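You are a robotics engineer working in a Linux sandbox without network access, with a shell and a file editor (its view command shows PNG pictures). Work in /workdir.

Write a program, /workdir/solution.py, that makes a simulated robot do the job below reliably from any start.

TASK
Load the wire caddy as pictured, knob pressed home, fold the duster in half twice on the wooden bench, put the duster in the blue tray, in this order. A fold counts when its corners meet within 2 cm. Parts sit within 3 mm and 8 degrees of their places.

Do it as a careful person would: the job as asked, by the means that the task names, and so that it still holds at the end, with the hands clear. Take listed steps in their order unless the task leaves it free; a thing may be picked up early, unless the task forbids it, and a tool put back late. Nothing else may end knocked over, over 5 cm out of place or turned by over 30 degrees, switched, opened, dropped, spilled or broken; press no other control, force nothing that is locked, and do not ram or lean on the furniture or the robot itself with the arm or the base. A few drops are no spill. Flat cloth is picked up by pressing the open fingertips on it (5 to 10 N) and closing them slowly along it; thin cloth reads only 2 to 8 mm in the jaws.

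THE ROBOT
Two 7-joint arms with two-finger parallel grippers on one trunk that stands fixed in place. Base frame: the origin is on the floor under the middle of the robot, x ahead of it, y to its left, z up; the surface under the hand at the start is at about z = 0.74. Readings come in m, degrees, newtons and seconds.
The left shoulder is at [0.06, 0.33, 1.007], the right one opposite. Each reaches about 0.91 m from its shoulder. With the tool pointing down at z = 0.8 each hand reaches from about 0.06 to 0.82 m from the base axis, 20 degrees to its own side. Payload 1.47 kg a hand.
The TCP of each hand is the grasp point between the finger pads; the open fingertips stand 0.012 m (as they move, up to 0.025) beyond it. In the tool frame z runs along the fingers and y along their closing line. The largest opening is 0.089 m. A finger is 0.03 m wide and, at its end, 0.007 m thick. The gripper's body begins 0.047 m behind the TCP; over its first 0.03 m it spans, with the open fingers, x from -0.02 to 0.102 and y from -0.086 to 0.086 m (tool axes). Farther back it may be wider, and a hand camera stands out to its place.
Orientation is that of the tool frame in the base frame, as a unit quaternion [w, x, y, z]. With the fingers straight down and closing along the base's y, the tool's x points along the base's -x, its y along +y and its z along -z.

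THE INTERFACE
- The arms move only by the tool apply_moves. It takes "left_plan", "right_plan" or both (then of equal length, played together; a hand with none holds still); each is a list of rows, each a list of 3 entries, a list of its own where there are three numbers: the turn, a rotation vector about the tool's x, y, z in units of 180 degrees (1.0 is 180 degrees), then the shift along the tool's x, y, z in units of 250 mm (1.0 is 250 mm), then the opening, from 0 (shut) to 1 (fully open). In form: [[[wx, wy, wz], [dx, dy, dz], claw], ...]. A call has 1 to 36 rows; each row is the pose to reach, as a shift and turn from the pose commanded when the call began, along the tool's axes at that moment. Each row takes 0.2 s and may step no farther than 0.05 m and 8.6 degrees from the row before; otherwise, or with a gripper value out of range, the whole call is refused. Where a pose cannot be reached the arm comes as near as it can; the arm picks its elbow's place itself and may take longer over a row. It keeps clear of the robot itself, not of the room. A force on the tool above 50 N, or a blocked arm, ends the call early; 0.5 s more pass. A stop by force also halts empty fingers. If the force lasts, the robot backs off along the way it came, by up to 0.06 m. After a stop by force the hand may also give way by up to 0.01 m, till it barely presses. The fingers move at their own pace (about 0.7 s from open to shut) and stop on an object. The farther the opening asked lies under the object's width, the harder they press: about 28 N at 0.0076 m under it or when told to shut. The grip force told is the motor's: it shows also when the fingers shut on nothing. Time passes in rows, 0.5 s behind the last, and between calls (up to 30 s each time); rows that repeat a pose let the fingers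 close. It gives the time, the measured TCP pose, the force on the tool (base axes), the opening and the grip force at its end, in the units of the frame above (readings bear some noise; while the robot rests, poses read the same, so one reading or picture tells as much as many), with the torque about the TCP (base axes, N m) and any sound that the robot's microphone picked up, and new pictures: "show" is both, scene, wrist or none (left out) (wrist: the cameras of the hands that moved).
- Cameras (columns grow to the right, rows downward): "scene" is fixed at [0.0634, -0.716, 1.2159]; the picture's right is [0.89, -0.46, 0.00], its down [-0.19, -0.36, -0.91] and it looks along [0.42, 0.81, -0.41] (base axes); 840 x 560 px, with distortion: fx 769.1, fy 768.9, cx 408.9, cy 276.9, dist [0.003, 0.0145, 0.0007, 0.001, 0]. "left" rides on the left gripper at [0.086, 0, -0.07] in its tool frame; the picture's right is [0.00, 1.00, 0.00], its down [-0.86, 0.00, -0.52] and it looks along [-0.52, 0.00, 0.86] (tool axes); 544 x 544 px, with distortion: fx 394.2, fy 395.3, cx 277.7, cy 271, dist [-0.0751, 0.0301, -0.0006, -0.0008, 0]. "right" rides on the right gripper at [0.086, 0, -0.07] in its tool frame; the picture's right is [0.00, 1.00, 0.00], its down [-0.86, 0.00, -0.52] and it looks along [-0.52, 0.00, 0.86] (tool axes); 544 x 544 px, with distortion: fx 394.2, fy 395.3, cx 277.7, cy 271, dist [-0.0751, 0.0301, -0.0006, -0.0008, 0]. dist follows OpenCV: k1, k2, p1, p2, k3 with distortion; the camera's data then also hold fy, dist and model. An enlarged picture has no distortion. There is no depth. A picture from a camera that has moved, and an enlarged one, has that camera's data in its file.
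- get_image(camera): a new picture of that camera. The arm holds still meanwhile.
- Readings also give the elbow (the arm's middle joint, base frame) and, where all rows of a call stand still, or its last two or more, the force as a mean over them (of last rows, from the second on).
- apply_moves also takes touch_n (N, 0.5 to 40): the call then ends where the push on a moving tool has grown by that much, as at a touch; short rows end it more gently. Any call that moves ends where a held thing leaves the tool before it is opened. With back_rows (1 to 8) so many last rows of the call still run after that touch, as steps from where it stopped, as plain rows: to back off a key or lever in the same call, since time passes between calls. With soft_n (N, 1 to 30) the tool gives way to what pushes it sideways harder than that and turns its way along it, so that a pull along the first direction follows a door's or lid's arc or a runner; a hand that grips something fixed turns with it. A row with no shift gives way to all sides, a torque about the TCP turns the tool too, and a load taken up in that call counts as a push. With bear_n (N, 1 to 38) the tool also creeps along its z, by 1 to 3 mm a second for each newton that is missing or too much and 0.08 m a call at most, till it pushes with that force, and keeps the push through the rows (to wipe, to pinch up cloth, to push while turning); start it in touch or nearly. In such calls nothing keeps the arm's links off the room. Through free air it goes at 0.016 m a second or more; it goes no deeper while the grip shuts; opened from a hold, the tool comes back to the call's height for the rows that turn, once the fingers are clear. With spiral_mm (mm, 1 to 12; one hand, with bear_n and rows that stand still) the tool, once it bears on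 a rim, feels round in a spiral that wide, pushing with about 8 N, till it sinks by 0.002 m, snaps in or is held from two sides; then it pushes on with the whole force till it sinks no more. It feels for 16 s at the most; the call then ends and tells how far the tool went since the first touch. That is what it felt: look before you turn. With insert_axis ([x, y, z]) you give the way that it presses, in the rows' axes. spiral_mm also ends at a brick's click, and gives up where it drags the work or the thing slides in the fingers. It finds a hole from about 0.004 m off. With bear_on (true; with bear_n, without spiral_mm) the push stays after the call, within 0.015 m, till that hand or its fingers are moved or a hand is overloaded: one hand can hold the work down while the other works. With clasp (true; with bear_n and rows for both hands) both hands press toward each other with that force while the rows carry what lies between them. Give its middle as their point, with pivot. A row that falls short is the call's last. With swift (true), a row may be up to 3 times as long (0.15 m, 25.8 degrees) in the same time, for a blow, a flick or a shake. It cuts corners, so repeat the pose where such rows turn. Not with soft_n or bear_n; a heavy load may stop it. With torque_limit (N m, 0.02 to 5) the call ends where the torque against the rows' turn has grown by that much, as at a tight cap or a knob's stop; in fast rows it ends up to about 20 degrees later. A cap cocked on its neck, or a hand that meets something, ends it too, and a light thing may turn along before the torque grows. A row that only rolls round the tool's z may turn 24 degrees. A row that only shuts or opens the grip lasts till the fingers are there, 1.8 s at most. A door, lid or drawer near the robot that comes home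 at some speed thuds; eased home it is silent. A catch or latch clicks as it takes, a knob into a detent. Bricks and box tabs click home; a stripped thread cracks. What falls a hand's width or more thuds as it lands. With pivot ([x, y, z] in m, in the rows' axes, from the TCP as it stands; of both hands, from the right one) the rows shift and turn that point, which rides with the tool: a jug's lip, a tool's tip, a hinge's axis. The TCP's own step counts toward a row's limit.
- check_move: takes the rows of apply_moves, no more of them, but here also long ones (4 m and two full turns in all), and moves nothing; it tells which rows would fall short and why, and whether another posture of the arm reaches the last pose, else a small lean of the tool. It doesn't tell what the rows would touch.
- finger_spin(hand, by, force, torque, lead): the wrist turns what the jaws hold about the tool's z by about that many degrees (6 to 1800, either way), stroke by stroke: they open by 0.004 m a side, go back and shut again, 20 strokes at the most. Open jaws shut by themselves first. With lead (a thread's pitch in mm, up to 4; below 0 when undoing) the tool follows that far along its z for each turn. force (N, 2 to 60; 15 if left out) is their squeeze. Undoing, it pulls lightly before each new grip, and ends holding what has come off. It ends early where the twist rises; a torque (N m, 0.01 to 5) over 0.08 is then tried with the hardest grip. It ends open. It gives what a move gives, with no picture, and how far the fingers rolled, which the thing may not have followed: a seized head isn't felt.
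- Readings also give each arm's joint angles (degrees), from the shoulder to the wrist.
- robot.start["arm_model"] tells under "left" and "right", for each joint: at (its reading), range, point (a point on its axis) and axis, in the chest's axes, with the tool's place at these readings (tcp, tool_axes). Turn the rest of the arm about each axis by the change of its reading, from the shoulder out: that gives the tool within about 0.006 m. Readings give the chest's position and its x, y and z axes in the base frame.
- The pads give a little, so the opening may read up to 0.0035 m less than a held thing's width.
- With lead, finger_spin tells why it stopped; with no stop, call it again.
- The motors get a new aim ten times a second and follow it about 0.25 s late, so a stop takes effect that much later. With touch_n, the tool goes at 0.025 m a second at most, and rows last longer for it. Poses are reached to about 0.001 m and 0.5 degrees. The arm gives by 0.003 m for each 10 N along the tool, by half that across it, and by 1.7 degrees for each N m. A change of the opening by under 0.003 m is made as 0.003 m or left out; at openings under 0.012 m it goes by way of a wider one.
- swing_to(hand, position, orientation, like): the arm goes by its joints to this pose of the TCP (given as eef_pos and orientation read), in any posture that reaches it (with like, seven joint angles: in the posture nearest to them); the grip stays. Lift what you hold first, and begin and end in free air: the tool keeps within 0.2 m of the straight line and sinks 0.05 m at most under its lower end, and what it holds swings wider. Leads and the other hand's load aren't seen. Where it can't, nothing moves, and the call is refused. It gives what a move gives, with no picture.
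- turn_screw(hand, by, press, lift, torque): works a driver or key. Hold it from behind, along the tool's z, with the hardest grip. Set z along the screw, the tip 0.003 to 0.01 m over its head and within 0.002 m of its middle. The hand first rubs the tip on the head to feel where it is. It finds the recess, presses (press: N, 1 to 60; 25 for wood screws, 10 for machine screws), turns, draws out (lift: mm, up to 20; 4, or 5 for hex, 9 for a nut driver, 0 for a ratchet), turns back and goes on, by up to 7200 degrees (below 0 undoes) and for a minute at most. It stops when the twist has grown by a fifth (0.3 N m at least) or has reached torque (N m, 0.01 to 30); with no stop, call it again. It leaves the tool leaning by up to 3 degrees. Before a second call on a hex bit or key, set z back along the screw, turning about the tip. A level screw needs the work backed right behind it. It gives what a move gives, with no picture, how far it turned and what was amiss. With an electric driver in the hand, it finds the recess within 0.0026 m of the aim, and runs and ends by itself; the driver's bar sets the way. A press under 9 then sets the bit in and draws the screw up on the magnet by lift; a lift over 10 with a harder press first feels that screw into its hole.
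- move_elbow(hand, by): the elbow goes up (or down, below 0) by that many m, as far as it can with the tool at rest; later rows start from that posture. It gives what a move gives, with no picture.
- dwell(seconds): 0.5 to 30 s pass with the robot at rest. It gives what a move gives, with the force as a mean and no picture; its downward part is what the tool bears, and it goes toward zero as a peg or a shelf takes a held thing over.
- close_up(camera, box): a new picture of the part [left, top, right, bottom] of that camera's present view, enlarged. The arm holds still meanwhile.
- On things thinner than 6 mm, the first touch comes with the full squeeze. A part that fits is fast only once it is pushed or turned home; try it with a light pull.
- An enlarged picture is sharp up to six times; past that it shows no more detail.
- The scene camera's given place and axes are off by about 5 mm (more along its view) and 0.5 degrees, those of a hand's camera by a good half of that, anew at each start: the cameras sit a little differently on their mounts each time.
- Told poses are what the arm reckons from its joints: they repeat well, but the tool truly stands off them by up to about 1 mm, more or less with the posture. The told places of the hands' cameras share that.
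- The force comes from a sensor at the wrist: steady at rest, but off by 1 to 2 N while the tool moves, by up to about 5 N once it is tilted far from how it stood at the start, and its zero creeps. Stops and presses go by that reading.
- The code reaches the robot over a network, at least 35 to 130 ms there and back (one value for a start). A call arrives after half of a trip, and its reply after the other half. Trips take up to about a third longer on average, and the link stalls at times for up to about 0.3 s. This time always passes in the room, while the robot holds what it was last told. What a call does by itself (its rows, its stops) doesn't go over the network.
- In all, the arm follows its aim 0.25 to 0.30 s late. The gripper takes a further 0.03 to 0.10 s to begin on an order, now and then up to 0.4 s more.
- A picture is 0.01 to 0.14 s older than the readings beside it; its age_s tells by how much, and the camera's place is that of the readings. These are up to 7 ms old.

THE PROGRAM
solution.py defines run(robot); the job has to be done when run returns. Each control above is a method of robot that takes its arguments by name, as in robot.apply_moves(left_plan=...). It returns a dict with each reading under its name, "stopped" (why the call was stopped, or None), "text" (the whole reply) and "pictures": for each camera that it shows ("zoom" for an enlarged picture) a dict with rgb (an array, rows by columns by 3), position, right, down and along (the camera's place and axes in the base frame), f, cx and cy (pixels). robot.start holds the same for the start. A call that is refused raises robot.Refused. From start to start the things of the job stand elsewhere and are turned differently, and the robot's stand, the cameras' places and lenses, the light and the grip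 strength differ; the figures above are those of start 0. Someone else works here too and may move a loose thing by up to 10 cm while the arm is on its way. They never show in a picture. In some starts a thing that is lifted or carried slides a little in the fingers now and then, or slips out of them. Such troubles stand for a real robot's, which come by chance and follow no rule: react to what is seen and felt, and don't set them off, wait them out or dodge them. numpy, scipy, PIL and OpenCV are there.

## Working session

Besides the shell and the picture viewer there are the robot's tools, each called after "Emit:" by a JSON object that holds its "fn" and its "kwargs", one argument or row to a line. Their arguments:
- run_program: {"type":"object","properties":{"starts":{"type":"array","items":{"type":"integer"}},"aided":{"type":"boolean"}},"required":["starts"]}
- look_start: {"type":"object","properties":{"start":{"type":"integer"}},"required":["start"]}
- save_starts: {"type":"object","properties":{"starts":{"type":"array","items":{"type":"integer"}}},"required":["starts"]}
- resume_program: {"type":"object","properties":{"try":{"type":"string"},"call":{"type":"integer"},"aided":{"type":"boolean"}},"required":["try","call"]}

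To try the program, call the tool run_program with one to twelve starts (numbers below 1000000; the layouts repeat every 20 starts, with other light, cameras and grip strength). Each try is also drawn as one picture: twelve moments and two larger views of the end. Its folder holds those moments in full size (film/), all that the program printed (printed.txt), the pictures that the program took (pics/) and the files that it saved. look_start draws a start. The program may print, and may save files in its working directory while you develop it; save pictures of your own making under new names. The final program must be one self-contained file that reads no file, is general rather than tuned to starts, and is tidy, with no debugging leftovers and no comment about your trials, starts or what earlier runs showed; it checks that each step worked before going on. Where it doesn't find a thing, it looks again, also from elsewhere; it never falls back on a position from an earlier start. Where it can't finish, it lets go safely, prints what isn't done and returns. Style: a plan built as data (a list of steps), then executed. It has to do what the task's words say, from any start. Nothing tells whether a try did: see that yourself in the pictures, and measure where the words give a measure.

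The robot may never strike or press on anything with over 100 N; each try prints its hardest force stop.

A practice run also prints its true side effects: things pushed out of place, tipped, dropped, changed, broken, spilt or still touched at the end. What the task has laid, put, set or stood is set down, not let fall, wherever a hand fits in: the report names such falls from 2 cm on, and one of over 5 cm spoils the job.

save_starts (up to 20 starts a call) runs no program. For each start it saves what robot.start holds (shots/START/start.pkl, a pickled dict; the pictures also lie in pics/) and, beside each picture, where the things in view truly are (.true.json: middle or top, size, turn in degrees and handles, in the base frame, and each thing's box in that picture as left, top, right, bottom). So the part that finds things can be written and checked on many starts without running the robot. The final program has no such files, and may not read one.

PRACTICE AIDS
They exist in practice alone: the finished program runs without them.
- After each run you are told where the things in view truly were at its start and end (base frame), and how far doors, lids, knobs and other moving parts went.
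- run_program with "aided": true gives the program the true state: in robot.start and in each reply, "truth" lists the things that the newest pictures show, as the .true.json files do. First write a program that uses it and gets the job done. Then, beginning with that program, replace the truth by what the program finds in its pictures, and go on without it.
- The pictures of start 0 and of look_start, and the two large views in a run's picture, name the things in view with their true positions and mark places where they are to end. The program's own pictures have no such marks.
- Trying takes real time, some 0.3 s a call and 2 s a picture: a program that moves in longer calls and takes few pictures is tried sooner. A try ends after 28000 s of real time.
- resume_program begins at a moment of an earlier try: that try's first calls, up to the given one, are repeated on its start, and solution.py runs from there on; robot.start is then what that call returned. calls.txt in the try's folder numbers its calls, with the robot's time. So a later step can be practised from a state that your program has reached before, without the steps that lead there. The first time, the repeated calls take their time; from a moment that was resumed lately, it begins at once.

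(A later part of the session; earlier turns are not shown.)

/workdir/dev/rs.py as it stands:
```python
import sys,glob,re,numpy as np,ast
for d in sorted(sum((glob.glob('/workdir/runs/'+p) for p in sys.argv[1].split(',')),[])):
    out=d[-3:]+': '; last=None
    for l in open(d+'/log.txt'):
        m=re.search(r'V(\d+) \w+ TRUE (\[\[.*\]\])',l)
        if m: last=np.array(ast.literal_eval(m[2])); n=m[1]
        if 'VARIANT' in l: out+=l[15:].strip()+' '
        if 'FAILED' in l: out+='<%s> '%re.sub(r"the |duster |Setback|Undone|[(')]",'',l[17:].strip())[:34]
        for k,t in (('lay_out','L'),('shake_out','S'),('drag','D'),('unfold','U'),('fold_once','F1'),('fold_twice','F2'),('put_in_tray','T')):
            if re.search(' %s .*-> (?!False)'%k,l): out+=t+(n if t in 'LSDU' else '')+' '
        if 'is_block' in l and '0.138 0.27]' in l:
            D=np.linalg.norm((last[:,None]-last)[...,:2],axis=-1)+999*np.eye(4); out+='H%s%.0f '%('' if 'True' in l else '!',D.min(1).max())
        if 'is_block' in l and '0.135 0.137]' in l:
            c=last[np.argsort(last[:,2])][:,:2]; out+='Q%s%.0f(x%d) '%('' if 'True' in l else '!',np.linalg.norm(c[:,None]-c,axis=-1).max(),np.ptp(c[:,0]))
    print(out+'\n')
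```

```bash
cd /workdir/dev; cat src/50_caddy.py
```

```text
# ---------------------------------------------------------------- loading the caddy

LOADER = "left"
TRAVEL_Z = 0.890
FINGER_ROOM = 0.014
HOVER = 0.055
PRESS_HOME = 34
STEEPEST = 65
ASKEW = 13
BENCH_LOOKOUTS = [(0.51, 0.37), (0.55, 0.15), (0.50, 0.58), (0.62, 0.37)]


def hand_boxes(width):
    """The fingers, the gripper's body and the wrist behind it, as boxes in the tool frame."""
    span = 0.042 + width / 2
    return finger_boxes(width) + [((-0.02, -span, -0.077), (0.102, span, -0.047)),
                                  ((-0.05, -0.075, -0.25), (0.115, 0.075, -0.077))]


class Loader:
    """Puts the parts on the caddy with one hand."""

    def __init__(self, rig):
        self.rig, self.jig = rig, None
        self.places, self.sightings = {}, {name: [] for name in PARTS}
        self.loaded = set()
        self.cloth = np.zeros((0, 3))

    # ---- looking

    def look(self):
        return self.rig.look(LOADER, board=self.jig and self.jig.board)

    def look_from_above(self, xy, distance=0.42, yaw=-90):
        self.rig.opening[LOADER] = FULL_WIDTH
        self.rig.move(LOADER, *self.rig.way_over(LOADER, camera_over(point(xy, BOARD_Z), distance, yaw, 8), TRAVEL_Z))
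        return self.look()

    def find_jig(self):
        for xy in BENCH_LOOKOUTS:
            view = self.look_from_above(xy, 0.48)
            caddy = find_caddy(view, xy)
            if caddy is not None:
                self.jig = Jig(caddy)
                self.survey(self.look_from_above(self.jig.board.at - X * 0.02))
                self.measure_caddy()
                return
        raise Setback("the caddy is not in sight")

    def post_axes(self):
        """The hand's axes at the posts: it closes across the caddy, its camera toward +y."""
        angle = heading(self.jig.caddy.axes[:, 0])
        return tool_axes(-90 + wrap(2 * (angle + 90)) / 2)

    def measure_caddy(self):
        """Fits the caddy from close by, in the posture in which the hand will load it."""
        self.rig.travel(LOADER, Pose(self.jig.on_post(0, POST_TOPS[0] + 0.035), self.post_axes()), TRAVEL_Z)
        view = self.rig.look(LOADER)
        seed = slide_onto_edges(view, caddy_shape, self.jig.caddy, 0.006)[1]
        caddy = fit_shape([view], caddy_shape, seed, [0.004, 0.004, 0.0015], LEVEL + [1.5])
        if rate(view, caddy_shape, caddy) < 0.4:
            raise Setback("the caddy is not where it was seen")
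        self.jig = Jig(caddy)

    def note(self, name, view, middle, half):
        """Looks for the part round a point, and notes its pose if the view shows it."""
        pose = PARTS[name].find(view, middle, half, self.jig, self.sightings[name][-2:])
        if pose is not None:
            self.places[name] = pose
            self.sightings[name].append((view, pose))
        return pose

    def survey(self, view):
        """Notes where the view shows the loose parts and the duster."""
        for name in PARTS:
            if name not in self.loaded:
                self.note(name, view, self.jig.board.at, 0.36)
        plan = Map(view, self.jig.board.at, 0.36, BENCH_Z + 0.012, 0.004)
        self.cloth = plan.points[cv2.morphologyEx(np.uint8(plan.of(painted(view, "duster")) > 0.5),
                                                  cv2.MORPH_OPEN, plan.disc(0.004)) > 0]
        for name, pose in self.places.items():
            self.cloth = self.cloth[length(self.cloth - pose.at) > 0.036 * (name == "yellow reel")]

    def locate(self, name):
        """Where the part is, looking over the board and round it if that is not known."""
        for offset, yaw in (((-0.02, 0), -90), ((-0.02, -0.17), -90), ((-0.02, 0.17), -90), ((0.08, 0), -180)):
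            if name in self.places:
                break
            self.survey(self.look_from_above(self.jig.board.at[:2] + offset, yaw=yaw))
        if name not in self.places:
            raise Setback(f"the {name} is not in sight")
        return self.places[name]

    # ---- choosing grips

    def fixtures(self, but=None):
        """Points on the rigid things that stand up from the bench, and on the space of the leaflet behind them."""
        back = self.jig.caddy.at[0] + 0.06
        leaflet = [[back + 0.36 * z, self.jig.caddy.at[1] - y, BENCH_Z + z]
                   for y in np.arange(0, 0.5, 0.02) for z in np.arange(0, 0.27, 0.02)]
        parts = [pose.out(PARTS[name].cloud) for name, pose in self.places.items() if name != but]
        return np.concatenate([self.jig.posts, self.jig.edge, leaflet] + parts)

    def obstacles(self, but):
        return np.concatenate([self.fixtures(but), self.cloth])

    def clearance(self, hand, width, obstacles):
        """The least room round the hand, or how far it would go into something."""
        boxes = hand_boxes(width)
        near = hand.into(obstacles[length(obstacles - hand.at) < 0.26])
        room = min(box_distance(near, low, high).min(initial=1) for low, high in boxes)
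        tip, gap = tip_reach(width - FINGER_ROOM), width / 2
        low_points = [[x, s * y, tip] for x in (-FINGER_HALF, 0, FINGER_HALF) for s in (1, -1)
                      for y in (gap - FINGER_ROOM / 2, gap + 0.009)]
        low_points = hand.out(np.concatenate([low_points] + [box_corners(*box) for box in boxes[4:]]))
        above = (low_points[:, 2] - self.jig.floor(low_points, 0.0015)).min()
        return room if above > 0.001 else min(room, above - 0.002)

    def grips(self, name, pose):
        """Hand poses that could take the part, each with a cost."""
        part = PARTS[name]
        reach = tip_reach(part.width)
        if pose.tilt > 50:
            yaw = heading(-pose.axes[:, 2]) if pose.tilt < 150 else -90
            ends = (yaw,) if name == "knob" else (yaw, yaw + 180)
            below = part.radius if pose.tilt < 150 else part.height / 2
            for axes in (turn(Z * end) @ turn(Y * -dip) @ DOWN for end in ends for dip in (15, 0)):
                for depth in (0.55 * below, 0.3 * below):
                    for offset in (0.004, 0, 0.008, -0.004, -0.008):
                        yield (Pose(pose.at + axes @ [offset, 0, depth - reach], axes),
                               0.3 * abs(offset - 0.004) - 0.6 * depth - 0.004 * abs(axes[2, 0]))
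            return
        lean = lean_of(pose.axes[:, 2]) * (pose.tilt > 5)
        yaws = heading(pose.axes[:, 0]) + np.array([0, 180]) if name == "top bar" else range(-90, -450, -15)
        stances = [(tool_axes(yaw, lean), 0) for yaw in yaws]
        if pose.tilt > 12:
            stances += [(tool_axes(heading(lean) + way + skew), 0.004 + 0.001 * (way < 0))
                        for way in (90, -90) for skew in (0, 8, -8)]
        for axes, cost in stances:
            for lift in (0.0035, 0.006, 0.009):
                for offset in (0, 0.0035, -0.0035, 0.007, -0.007):
                    hand = Pose(pose.at + axes @ [offset, 0, part.height / 2 - lift - reach], axes)
                    yield hand, cost + 0.4 * abs(offset) + 0.6 * lift + abs(wrist_yaw(LOADER, hand) + 90) * 1e-5

    def best_grip(self, name, pose):
        obstacles, width = self.obstacles(name), PARTS[name].width + FINGER_ROOM
        grips = [(hand, cost + 0.05 * (not wrist_free(LOADER, hand))
                  + max(strain(LOADER, hand), strain(LOADER, along_fingers(hand, -HOVER))))
                 for hand, cost in self.grips(name, pose)]
        best, best_merit = None, -np.inf
        for hand, cost in sorted(grips, key=lambda grip: grip[1]):
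            if 0.006 - cost > best_merit:
                room = self.clearance(hand, width, obstacles)
                merit = min(room, 0.006) + 3 * min(room, 0) - cost
                if merit > best_merit:
                    best, best_merit = hand, merit
        return best

    # ---- taking and putting down

    def take(self, name):
        """Grips the part and lifts it. Gives its pose in the tool frame."""
        part, rig = PARTS[name], self.rig
        rig.opening[LOADER] = FULL_WIDTH
        grip = self.best_grip(name, self.locate(name))
        for _ in range(4):
            hover = along_fingers(grip, -HOVER)
            close = rig.is_at(LOADER, hover, 0.03)
            rig.travel(LOADER, hover, 0 if close else TRAVEL_Z)
            pose = self.note(name, self.look(), self.places.pop(name).at, 0.13)
            if pose is None:
                raise Setback(f"the {name} is no longer where it was")
            grip = self.best_grip(name, pose)
            if rig.is_at(LOADER, along_fingers(grip, -HOVER), 0.021):
                break
        rig.opening[LOADER] = part.width + FINGER_ROOM
        rig.move(LOADER, along_fingers(grip, -0.8 * HOVER), along_fingers(grip, -part.height - 0.008), step=0.015)
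        rig.move(LOADER, grip, step=0.005, touch_n=5)
        del self.places[name]
        if not rig.is_at(LOADER, grip, 0.005):
            raise Setback(f"the fingers met something beside the {name}")
        rig.fingers({LOADER: [part.width + 0.006, part.width, part.width - 0.006] + [part.width - 0.011] * 2})
        if not self.holds(name):
            raise Setback(f"the fingers did not close on the {name}")
        held, self.sightings[name] = rig.pose(LOADER).inverse() * pose, []
        rig.move(LOADER, rig.pose(LOADER).moved(Z * 0.015), rig.pose(LOADER).at_height(TRAVEL_Z), step=0.02)
        return Pose(held.at * [1, 0, 1], held.axes)

    def holds(self, name):
        return -0.0065 < self.rig.width(LOADER) - PARTS[name].width < 0.0025

    def measure_hold(self, name, held):
        """Where the part now sits between the fingers."""
        part = PARTS[name]
        if not self.holds(name):
            raise Setback(f"the {name} slipped out of the fingers")
        view = self.rig.look(LOADER, holding=True)
        shifts, seeds = np.arange(-0.012, 0.0121, 0.001), [view.tool * held]
        for roll in part.rolls:
            guesses = [view.tool * Pose(held.at + [x, 0, z], turn(Y * (roll + angle)) @ held.axes)
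                       for angle in (0, -7, 7, -15, 15) for x in shifts for z in shifts[::2]]
            seeds += sorted(guesses, key=lambda guess: -rate(view, part.shape, guess))[:4]
        poses = [fit_shape([view], part.shape, seed, [0.003, 0.0006, 0.003], [1.5, 5, 1.5], view.tool.axes,
                           (8, 6, 4, 3, 3)) for seed in seeds]
        best = max(poses, key=lambda pose: rate(view, part.shape, pose))
        if not part.shows(view, best):
            raise Setback(f"the {name} does not show between the fingers")
        return view.tool.inverse() * best

    def hand_for(self, name, held, at, axes):
        """The hand pose, nearest to these axes, that brings the held part upright to a point."""
        axes = turn(-lean_of(axes @ held.axes[:, 2])) @ axes
        if name == "top bar":
            skew = heading(axes @ held.axes[:, 0]) - heading(self.jig.caddy.axes[:, 0])
            axes = turn(Z * -wrap(2 * skew) / 2) @ axes
        return Pose(at - axes @ held.at, axes)

    def let_go(self, width):
        self.rig.fingers({LOADER: [min(FULL_WIDTH, width + extra) for extra in (-0.002, 0.002, 0.006, FINGER_ROOM)]})
        hand = self.rig.pose(LOADER)
        clear = along_fingers(hand, -0.03)
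        self.rig.move(LOADER, clear, clear.at_height(max(TRAVEL_Z, clear.at[2])), step=0.025)

    def set_down(self, name, held):
        """Stands the held part on a free piece of the board, as upright as the hand can."""
        part, rig, obstacles = PARTS[name], self.rig, self.obstacles(name)
        slant = np.degrees(np.arctan2(held.axes[0, 2], -held.axes[2, 2]))
        slant = STEEPEST if abs(slant) > 50 else max(slant, -20)
        choices = []
        for spot in (self.jig.board.out([x, y, 0]) for x in np.arange(-0.09, 0.091, 0.03)
                     for y in np.arange(-0.01, 0.111, 0.03)):
            for yaw in (-90, -270, -135, -225, -180) if abs(slant) > 10 else (-90,):
                axes = turn(Z * yaw) @ turn(Y * slant) @ DOWN
                points = held.out(part.cloud) @ axes.T
                hand = Pose(point(spot - axes @ held.at, BOARD_Z - points[:, 2].min()), axes)
                free = length(obstacles[:, None, :2] - (hand.at + points)[::5, :2]).min()
                room = self.clearance(hand.moved(Z * 0.006), part.width + FINGER_ROOM, obstacles)
                choices.append((min(free, 0.035) + 3 * min(room, 0.015) - 0.05 * length(spot - self.jig.board.at), hand))
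        choices = [hand for _, hand in sorted(choices, key=lambda choice: -choice[0])[:12]]
        hand = next((hand for hand in choices if rig.reaches(LOADER, *rig.way_over(LOADER, hand, TRAVEL_Z))), choices[0])
        rig.move(LOADER, *rig.way_over(LOADER, hand.moved(Z * 0.022), TRAVEL_Z))
        rig.move(LOADER, hand.moved(Z * -0.004), step=0.004, touch_n=3)
        if self.holds(name):
            self.places[name] = Pose(point(rig.pose(LOADER).out(held.at), BOARD_Z + part.height / 2))
        self.let_go(part.width)

    # ---- threading on

    def lower_onto(self, name, held, seat, post_top):
        """Slides the held part down its post. True if it has come to its seat, or for the knob onto the tip."""
        rig, part = self.rig, PARTS[name]
        goal = self.hand_for(name, held, seat, self.post_axes())
        rise = post_top + part.height / 2 - seat[2]
        rig.move(LOADER, goal.moved(Z * (rise + 0.006)), step=0.015)
        rest, rig.sounds = rig.force(LOADER), ""
        for _ in range(5):
            if not self.holds(name):
                raise Setback(f"the {name} slipped out of the fingers")
            rig.move(LOADER, rig.pose(LOADER).at_height(goal.at[2] - 0.002), step=0.005, touch_n=7)
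            *astray, left = rig.pose(LOADER).at - goal.at
            if length(astray) > 0.0055:
                break
            if left < (rise - 0.002 if name == "knob" else 0.004):
                return True
            push = (rig.force(LOADER) - rest) * [1, 1, 0]
            if length(push) > 1.5 and left < rise - 0.001:
                rig.move(LOADER, rig.pose(LOADER).moved(push * 0.00015 + unit(push) * 0.0003))
            else:
                rig.fingers({LOADER: [rig.opening[LOADER]] * 2}, bear_n=9, spiral_mm=4)
        rig.move(LOADER, rig.pose(LOADER).at_height(goal.at[2] + rise + 0.015), step=0.01)
        return False

    def put_on(self, name, held, post, seat):
        """Carries the held part to its post and leaves it there. False if it had to be set down again."""
        part = PARTS[name]
        post_top = self.jig.on_post(post, POST_TOPS[post])[2]
        over = point(seat, self.jig.on_post(0, POST_TOPS[0])[2] + 0.022 + part.height / 2)
        self.rig.travel(LOADER, self.hand_for(name, held, over, self.post_axes()), TRAVEL_Z)
        for _ in range(3):
            held = self.measure_hold(name, held)
            if held.tilt < 180 - ASKEW:
                break
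            if self.lower_onto(name, held, seat, post_top):
                self.let_go(part.width)
                return True
        self.set_down(name, held)
        return False

    def rise_over(self, name, seat):
        """How high over its seat the hand's camera shows the part, which has to be on its post."""
        part = PARTS[name]
        self.rig.opening[LOADER] = FULL_WIDTH
        self.rig.travel(LOADER, Pose(point(seat, TRAVEL_Z), self.post_axes()), TRAVEL_Z)
        view = self.look()
        poses = [fit_shape([view], part.shape, Pose(seat + Z * rise, self.jig.caddy.axes), [0.001, 0.001, 0.002], [2, 2, 1])
                 for rise in (0, 0.003, 0.006, 0.009)]
        best = max(poses, key=lambda pose: rate(view, part.shape, pose))
        if not part.shows(view, best) or length((best.at - seat)[:2]) > 0.0035:
            raise Setback(f"the {name} is not on its post")
        self.places[name] = best
        return best.at[2] - seat[2]

    def load(self, name, post, height):
        """Puts the part on a post, its underside at a height over the caddy's deck."""
        seat = self.jig.on_post(post, CADDY_DECK + height + PARTS[name].height / 2)
        for _ in range(4):
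            held = self.take(name)
            if held.tilt < 180 - ASKEW:
                self.set_down(name, held)
            elif self.put_on(name, held, post, seat):
                break
        if self.rise_over(name, seat) > (0.012 if name == "knob" else 0.0045):
            raise Setback(f"the {name} has not gone down to its seat")
        self.loaded.add(name)

    def press_knob(self):
        """Presses the knob down onto the bar with the shut fingers, till it is heard to snap or seen to be home."""
        rig = self.rig
        seat = self.jig.on_post(0, CADDY_DECK + 2 * REEL_HEIGHT + Bar.height + KNOB_HEIGHT / 2)
        home = Pose(seat + Z * (KNOB_HEIGHT / 2 + tip_reach(0)), self.post_axes())
        rig.opening[LOADER] = 0
        rig.travel(LOADER, home.moved(Z * 0.02), TRAVEL_Z + 0.01)
        for depth in (0.016, 0.020):
            rig.move(LOADER, home.moved(Z * -depth), step=0.003, touch_n=PRESS_HOME)
            rig.move(LOADER, home.moved(Z * (0.02 + depth)), step=0.02)
            snapped = "snap" in rig.sounds or "click" in rig.sounds
            if snapped:
                break
        if self.rise_over("knob", seat) > (0.005 if snapped else 0.002):
            raise Setback("the knob is not home")

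    def recover(self):
        """After a setback: puts down what the hand still holds and lifts the hand clear."""
        rig = self.rig
        if rig.width(LOADER) > rig.opening[LOADER] + 0.004:
            rig.move(LOADER, *rig.way_over(LOADER, Pose(point(self.jig.board.at, 0.83), self.post_axes()), TRAVEL_Z))
            rig.move(LOADER, rig.pose(LOADER).at_height(BOARD_Z + 0.024), step=0.005, touch_n=3)
        self.let_go(rig.width(LOADER))
```

```bash
cd /workdir/dev; cat build.py hook.py; python3 rs.py '040_*'; python3 f5.py '040_*'; python3 qs.py '040_*'
```

```text
import glob,sys
src=''.join(open(f).read() for f in sorted(glob.glob('/workdir/dev/src/*.py'))).rstrip()+'\n'
open('/workdir/dev/sol.py','w').write(src)
if __name__=='__main__' and len(sys.argv)>1 and sys.argv[1] in('dev','final'):
    extra=''.join('\n'+a+'\n' for a in sys.argv[2:])
    open('/workdir/solution.py','w').write(src+(open('/workdir/dev/hook.py').read()+extra if sys.argv[1]=='dev' else ''))


# ======== DEV HOOK ========
import pickle as _pk, time as _tm, functools as _ft, traceback as _tb
_S = {'n': 0, 'rig': None, 'truth': None, 'views': [], 't0': _tm.time()}
def _log(*a):
    t = _S['rig'].state['time_s'] if _S['rig'] else 0
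    open('log.txt', 'a').write('%6.1f ' % t + ' '.join(_fmt(x) for x in a) + '\n')
def _fmt(x):
    if isinstance(x, Pose):
        if x.axes[2, 2] < 0:
            y, l = yaw_and_lean(x.axes); return '<%.1f %.1f %.1f y%.0f l%.1f,%.1f>' % (*(x.at * 1000), y, l[0], l[1])
        l = lean_of(x.axes[:, 2]); return '(%.1f %.1f %.1f h%.1f l%.1f,%.1f)' % (*(x.at * 1000), heading(x.axes[:, 0]), l[0], l[1])
    if isinstance(x, View): return 'V%d' % x.n
    if isinstance(x, np.ndarray): return str(np.round(x, 4).tolist()) if x.size < 14 else 'arr%s' % (x.shape,)
    if isinstance(x, (float, np.floating)): return '%.4g' % x
    if isinstance(x, (list, tuple)): return '[' + ' '.join(_fmt(y) for y in x[:8]) + ']'
    if isinstance(x, (Jig, Loader, Rig, Folder)): return ''
    if isinstance(x, Cloth): return 'Cloth %s size %s sides %s area %.4f cr %.3f' % (_fmt(x.frame), np.round(x.size * 1000), np.round(x.sides().ravel() * 1000), x.area, x.creased)
    if isinstance(x, (Drum, Bar)): return x.colour
    return str(x)
def _wrap(cls, name, args=True):
    f = getattr(cls, name) if cls else globals()[name]
    @_ft.wraps(f)
    def g(*a, **k):
        try: r = f(*a, **k)
        except Setback as e:
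            if not getattr(e, 'seen', 0): _log('!!', name, 'SETBACK', e); e.seen = 1
            raise
        _log(name, *(a if args else [x for x in a[1:2] if not isinstance(x, Cloth)]), '->', r); return r
    setattr(cls, name, g) if cls else globals().__setitem__(name, g)
_init = Rig.__init__
def _i(self, robot): _init(self, _Proxy(robot)); _S['rig'] = self
Rig.__init__ = _i
class _Proxy:
    def __init__(self, robot): self._r = robot
    def __getattr__(self, k): return getattr(self._r, k)
    def get_image(self, camera):
        r = self._r.get_image(camera=camera); _S['n'] += 1; _S['truth'] = r.get('truth'); _S['pic'] = r['pictures'][camera]; return r
_look = Rig.look
def _l(self, side, holding=False, board=None):
    v = _look(self, side, holding, board); v.n = _S['n']; m = self.mounts[side]
    _S['views'].append(dict(n=v.n, side=side, pic={k: x for k, x in _S['pic'].items() if k != 'rgb'}, tool=(v.tool.at, v.tool.axes), mount=(m.at, m.axes),
        width=None if holding else self.width(side), gain=self.gains[side], truth=_S['truth'], t=self.state['time_s']))
    _pk.dump(_S['views'], open('views.pkl', 'wb'))
    d = [t for t in _S['truth'] or [] if t['name'] == 'duster']
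    if d and _S.get('cloth'): _log('  V%d' % v.n, side, 'TRUE', [[round(c * 1000) for c in p] for p in d[0]['own_corners']].__repr__(), d[0]['lies_open'], d[0]['top_z'])
    return v
Rig.look = _l
def _report(tag, self, sides, k):
    s = self.state
    _log('  ', tag, *[x for h in sides for x in (h[0], self.pose(h), 'F%s w%.1f' % (s[h + '_ft_force'], s[h + '_gripper_width'] * 1000), 'J%d,%d,%d' % tuple(s[h + '_joint angles'][:3]))], k or '',
         (s['stopped'] or '')[:90], *[key[:40] + ':' + str(s[key])[:110] for key in s if 'reach' in key or 'sound' in key or 'spiral' in key or 'heard' in key])
_play = Rig.play
def _p(self, ways, step=ROW_STEP, **k):
    r = _play(self, ways, step, **k); _report('mv', self, ways, k)
    for h in ways:
        if r and not self.is_at(h, ways[h][-1], 0.003): _log('     OFF', h, ways[h][-1], self.state[h + '_joint angles'], self.state['text'][-200:] if 0 else '')
    return r
Rig.play = _p
_sw = Rig.swing
def _s(self, side, goal): _sw(self, side, goal); _report('SWING', self, [side], '')
Rig.swing = _s
_fing = Rig.fingers
def _f(self, o, *a, **k):
    _fing(self, o, *a, **k); _report('fg', self, o, k)
    if 'spiral_mm' in k: _log(self.state['text'][:400].replace('\n', ' | '))
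Rig.fingers = _f
for _c, _n in ((Drum, 'find'), (Bar, 'find')):
    def _mk(f):
        def g(self, view, *a):
            r = f(self, view, *a); msg = ''
            if r is not None:
                T = [t for t in _S['truth'] or [] if t['name'] in ('wire reel', 'knob', 'top bar')]
                if T:
                    t = min(T, key=lambda t: length(r.at - t['centre'])); msg = 'err %s tilt %s' % (np.round((r.at - t['centre']) * 1000, 1), t['tilt'])
                msg += ' r%.2f' % rate(view, self.shape, r)
            _log('find', self, view, r, msg); return r
        return g
    setattr(_c, _n, _mk(getattr(_c, _n)))
for _n in ('best_grip', 'measure_hold', 'rise_over', 'lower_onto', 'take', 'set_down', 'load', 'press_knob', 'find_jig', 'put_on'): _wrap(Loader, _n, False)
_wrap(None, 'find_caddy'); _wrap(None, 'find_mount', False); _wrap(Rig, 'reaches')
_mc = Loader.measure_caddy
def _m(self): _mc(self); _log('caddy', self.jig.caddy, [t['centre'] for t in _S['truth'] or [] if t['name'] == 'wire caddy'])
Loader.measure_caddy = _m
for _n in ('corner_grip', 'see', 'lay_out', 'shake_out', 'drag', 'trail', 'come_down', 'pinch', 'fold_over', 'fold_once', 'fold_twice', 'put_in_tray', 'spread', 'scoop', 'check_tray'):
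    if _n != 'spot': _wrap(Folder, _n, False)
_wrap(None, 'find_tray', False); _wrap(Cloth, 'is_block', True); _wrap(Cloth, 'shows_in', False)
_es = Folder.edge_shift
def _e(*a): r = _es(*a); _log('edge_shift', a[1], r); return r
Folder.edge_shift = staticmethod(_e)
_co = attempt
def attempt(step, worker, refusal):
    _S['cloth'] = step.worker != 'loader'
    _log('=== STEP', step.title, 'real %.0f' % (_tm.time() - _S['t0']))
    r = _co(step, worker, refusal)
    if r: _log('!! FAILED', repr(r))
    return r
_run = run
def run(robot):
    try: _run(robot)
    except Exception:
        _log('!! CRASH', _tb.format_exc()); raise
    _log('=== END real %.0f' % (_tm.time() - _S['t0']))
_ho = Folder.holding
def _h(self, sides, least=PINCH_WIDTH):
    side = list(sides)[0]
    if PEEK and self.rig.pose(side).at[2] > 0.95: self.rig.look(side)
    _ho(self, sides, least)
Folder.holding = _h
PEEK = 0
260: none L9 L12 F1 H12 Q12(x6) F2 Q12(x6) T Q12(x2) 

261: none L9 F1 H14 Q12(x10) F2 Q12(x10) T Q12(x4) 

262: shake D8 L11 S14 L17 L20 L23 F1 H12 Q27(x17) F2 Q27(x17) T Q28(x18) 

263: shake L9 S12 L15 F1 H13 Q17(x16) F2 Q17(x16) T Q18(x14) 

264: over L10 F1 H12 Q26(x5) <upper half of reaches beyond lower> <does not lie flat> S27 L30 L33 L36 F1 H11 Q13(x5) F2 Q13(x5) T Q17(x8) 

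265: shake L9 L12 S15 L18 L21 D23 L26 L29 D31 <does not lie flat> L34 L37 D39 L42 L45 L48 <does not lie flat> F1 H12 Q20(x15) F2 Q20(x15) T Q20(x13) 

266: none L9 L12 F1 H9 Q13(x7) F2 Q13(x7) T Q13(x4) 

267: shake D8 L11 S20 L25 F1 H11 Q22(x8) F2 Q22(x8) T Q24(x7) 

268: over L9 F1 H9 Q27(x7) <upper half of reaches beyond lower> <does not lie flat> S37 L41 S47 S53 S59 L66 <does not lie flat> D70 L75 F1 H12 Q18(x17) F2 Q18(x17) T Q20(x17) 

269: over L9 F1 H9 Q26(x7) <upper half of reaches beyond lower> <does not lie flat> S23 L26 S28 L31 L34 D36 <does not lie flat> L39 L42 F1 H14 Q21(x10) F2 Q21(x10) T Q19(x5) 

270: none D8 L11 F1 H5 Q13(x4) F2 Q13(x4) T Q13(x3) 

276: none L9 F1 H12 Q11(x2) F2 Q11(x2) T Q15(x4) 

040/260 #1 L2 face +1 far 32 z [ 7  5 11  3] w 6.5 5.9 mid z [70 72] dx [-6 -5] dy [-10   3] B moved [1 3] 136 136 272 268 es -0.0005 -0.001
040/261 #1 L1 face +1 far 32 z [ 9  7 10 10] w 6.9 6.4 mid z [82 77] dx [-8 -6] dy [-12  -1] B moved [ 0 -2] 137 137 271 270 es -0.00025 0.001
040/262 #1 L4 face -1 far 23 z [6 3 3 3] w 6.8 7.7 mid z [80 80] dx [ 8 11] dy [-9  1] B moved [4 4] 135 136 276 271 es -0.0035 -0.003
040/263 #1 L2 face +1 far 03 z [13 11  7  4] w 6.7 3.3 mid z [82 84] dx [ 8 10] dy [-10   2] B moved [5 4] 135 135 273 269 es -0.005 -0.003
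040/264 #1 L1 face +1 far 32 z [ 8  7  8 10] w 6.0 6.4 mid z [81 72] dx [ 5 -4] dy [-11   1] B moved [-1 -2] 134 137 272 268 es 0.00225 0.0025
040/264 #2 L4 face +1 far 32 z [12 11  4  6] w 7.6 6.4 mid z [83 80] dx [6 3] dy [-9  8] B moved [3 2] 136 136 271 268 es -0.00075 0.0005
040/265 #1 L11 face +1 far 03 z [11 12  5  3] w 7.2 7.6 mid z [81 83] dx [ 6 11] dy [-7  5] B moved [6 3] 135 137 276 267 es -0.0065 -0.0055
040/266 #1 L2 face +1 far 32 z [ 9  7  6 10] w 6.4 6.0 mid z [81 74] dx [-4 -7] dy [-8  5] B moved [1 4] 138 138 272 267 es -0.0015 -0.003
040/267 #1 L2 face -1 far 12 z [3 4 3 3] w 5.6 4.3 mid z [74 72] dx [ 5 -7] dy [0 9] B moved [3 2] 132 135 274 272 es -0.006 -0.00425
040/268 #1 L1 face +1 far 32 z [ 9  6 10 10] w 6.7 6.7 mid z [77 76] dx [ 1 -8] dy [-8  4] B moved [-2  0] 138 137 271 265 es -0.00025 -0.0005
040/268 #2 L4 face +1 far 03 z [7 7 4 3] w 7.1 7.6 mid z [79 82] dx [9 9] dy [-8  6] B moved [3 3] 135 135 273 269 es -0.002 -0.0025
040/269 #1 L1 face +1 far 32 z [ 6  7  9 10] w 6.5 6.5 mid z [82 74] dx [ 1 -8] dy [-8  4] B moved [-3  2] 136 139 272 267 es 0.002 0.0015
040/269 #2 L6 face +1 far 21 z [6 4 7 8] w 3.2 6.1 mid z [69 70] dx [13 -3] dy [-5  3] B moved [-2  3] 127 134 276 268 es 0.0015 -0.0025
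040/270 #1 L1 face +1 far 32 z [3 4 9 5] w 6.1 6.4 mid z [65 72] dx [-1 -4] dy [-5  3] B moved [5 6] 135 137 273 267 es -0.0035 -0.004
040/276 #1 L1 face +1 far 32 z [10  7 10 10] w 2.8 5.2 mid z [83 69] dx [ 3 -1] dy [-12  -1] B moved [ 0 -5] 134 135 274 268 es 0.0025 0.00275
260 none SW SW H14 w7.9 SW Q[ 2 -2  9] x6 s134/139 =12 | Q[ 2 -2  9] x6 s134/140 =12 | w13.7 SW Q[-5 -5  7] x2 s130/136 =12 | 
261 none H15 w7.6 Q[-1 -4  5] x10 s134/139 =12 | Q[-1 -4  5] x10 s133/139 =12 | w12.9 Q[-6 -7  4] x4 s129/136 =12 | 
262 shake SW SW H17 w7.3 Q[ 1 -5 20] x17 s138/145 =27 | Q[ 1 -5 20] x17 s139/145 =27 | w13.2 Q[-1 -6 19] x18 s136/141 =28 | 
263 shake SW H13 w7.0 Q[ 3 -5  6] x16 s135/141 =17 | Q[ 3 -5  6] x16 s136/141 =17 | w12.9 Q[-4 -8  6] x14 s132/138 =18 | 
264 over H13 w8.0 Q[-25   1 -18] x5 s144/144 =26 | FAIL(Undone('the upper half of the duster reache) FAIL(Undone('the duster does not lie flat')) H12 w10.0 Q[ 1  7 13] x5 s133/138 =13 | Q[ 1  7 13] x5 s133/137 =13 | w12.0 Q[-5  1 10] x8 s130/137 =17 | 
265 shake SW SW SW FAIL(Setback('the duster does not lie flat')) SW SW SW SW FAIL(Setback('the duster does not lie flat')) SW SW H13 w9.6 SW Q[ 5 -2 14] x15 s136/141 =20 | Q[ 5 -2 14] x15 s137/141 =20 | w13.2 Q[-3 -5 10] x14 s131/137 =20 | 
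266 none SW H10 w9.2 Q[ 4  0 13] x7 s132/139 =13 | Q[ 4  0 13] x7 s133/138 =13 | w14.0 SW Q[ 1 -1 12] x4 s129/135 =13 | 
267 shake SW SW SW H20 w8.4 SW Q[10 -5 16] x8 s134/143 =22 | Q[10 -5 16] x8 s134/144 =22 | w11.2 Q[ 2 -8 14] x10 s132/142 =24 | 
268 over SW SW H10 w8.0 SW Q[  3 -24 -14] x7 s141/144 =27 | FAIL(Undone('the upper half of the duster reache) FAIL(Undone('the duster does not lie flat')) FAIL(Setback('the duster does not lie flat')) SW SW H13 w10.1 SW Q[-10  -5 -13] x17 s138/141 =18 | Q[-10  -5 -13] x17 s138/141 =18 | w14.7 SW Q[ -7  -9 -14] x18 s134/138 =20 | 
269 over H11 w10.1 Q[  3 -23 -11] x7 s141/146 =26 | FAIL(Undone('the upper half of the duster reache) FAIL(Undone('the duster does not lie flat')) SW FAIL(Setback('the duster does not lie flat')) SW SW H15 w6.1 Q[ 1 17 -3] x9 s140/139 =21 | Q[ 1 17 -3] x9 s140/139 =21 | w13.0 Q[ 4 18  6] x6 s133/136 =19 | 
270 none SW H10 w9.0 SW Q[ 3 -3 10] x4 s133/139 =13 | Q[ 3 -3 10] x4 s133/140 =13 | w13.1 Q[-2 -5  8] x3 s129/136 =13 | 
276 SW none SW H13 w7.2 Q[-1 -5  6] x2 s134/139 =11 | Q[-1 -5  6] x2 s133/140 =11 | w13.2 Q[-6 -9  5] x4 s130/136 =15 | 
```

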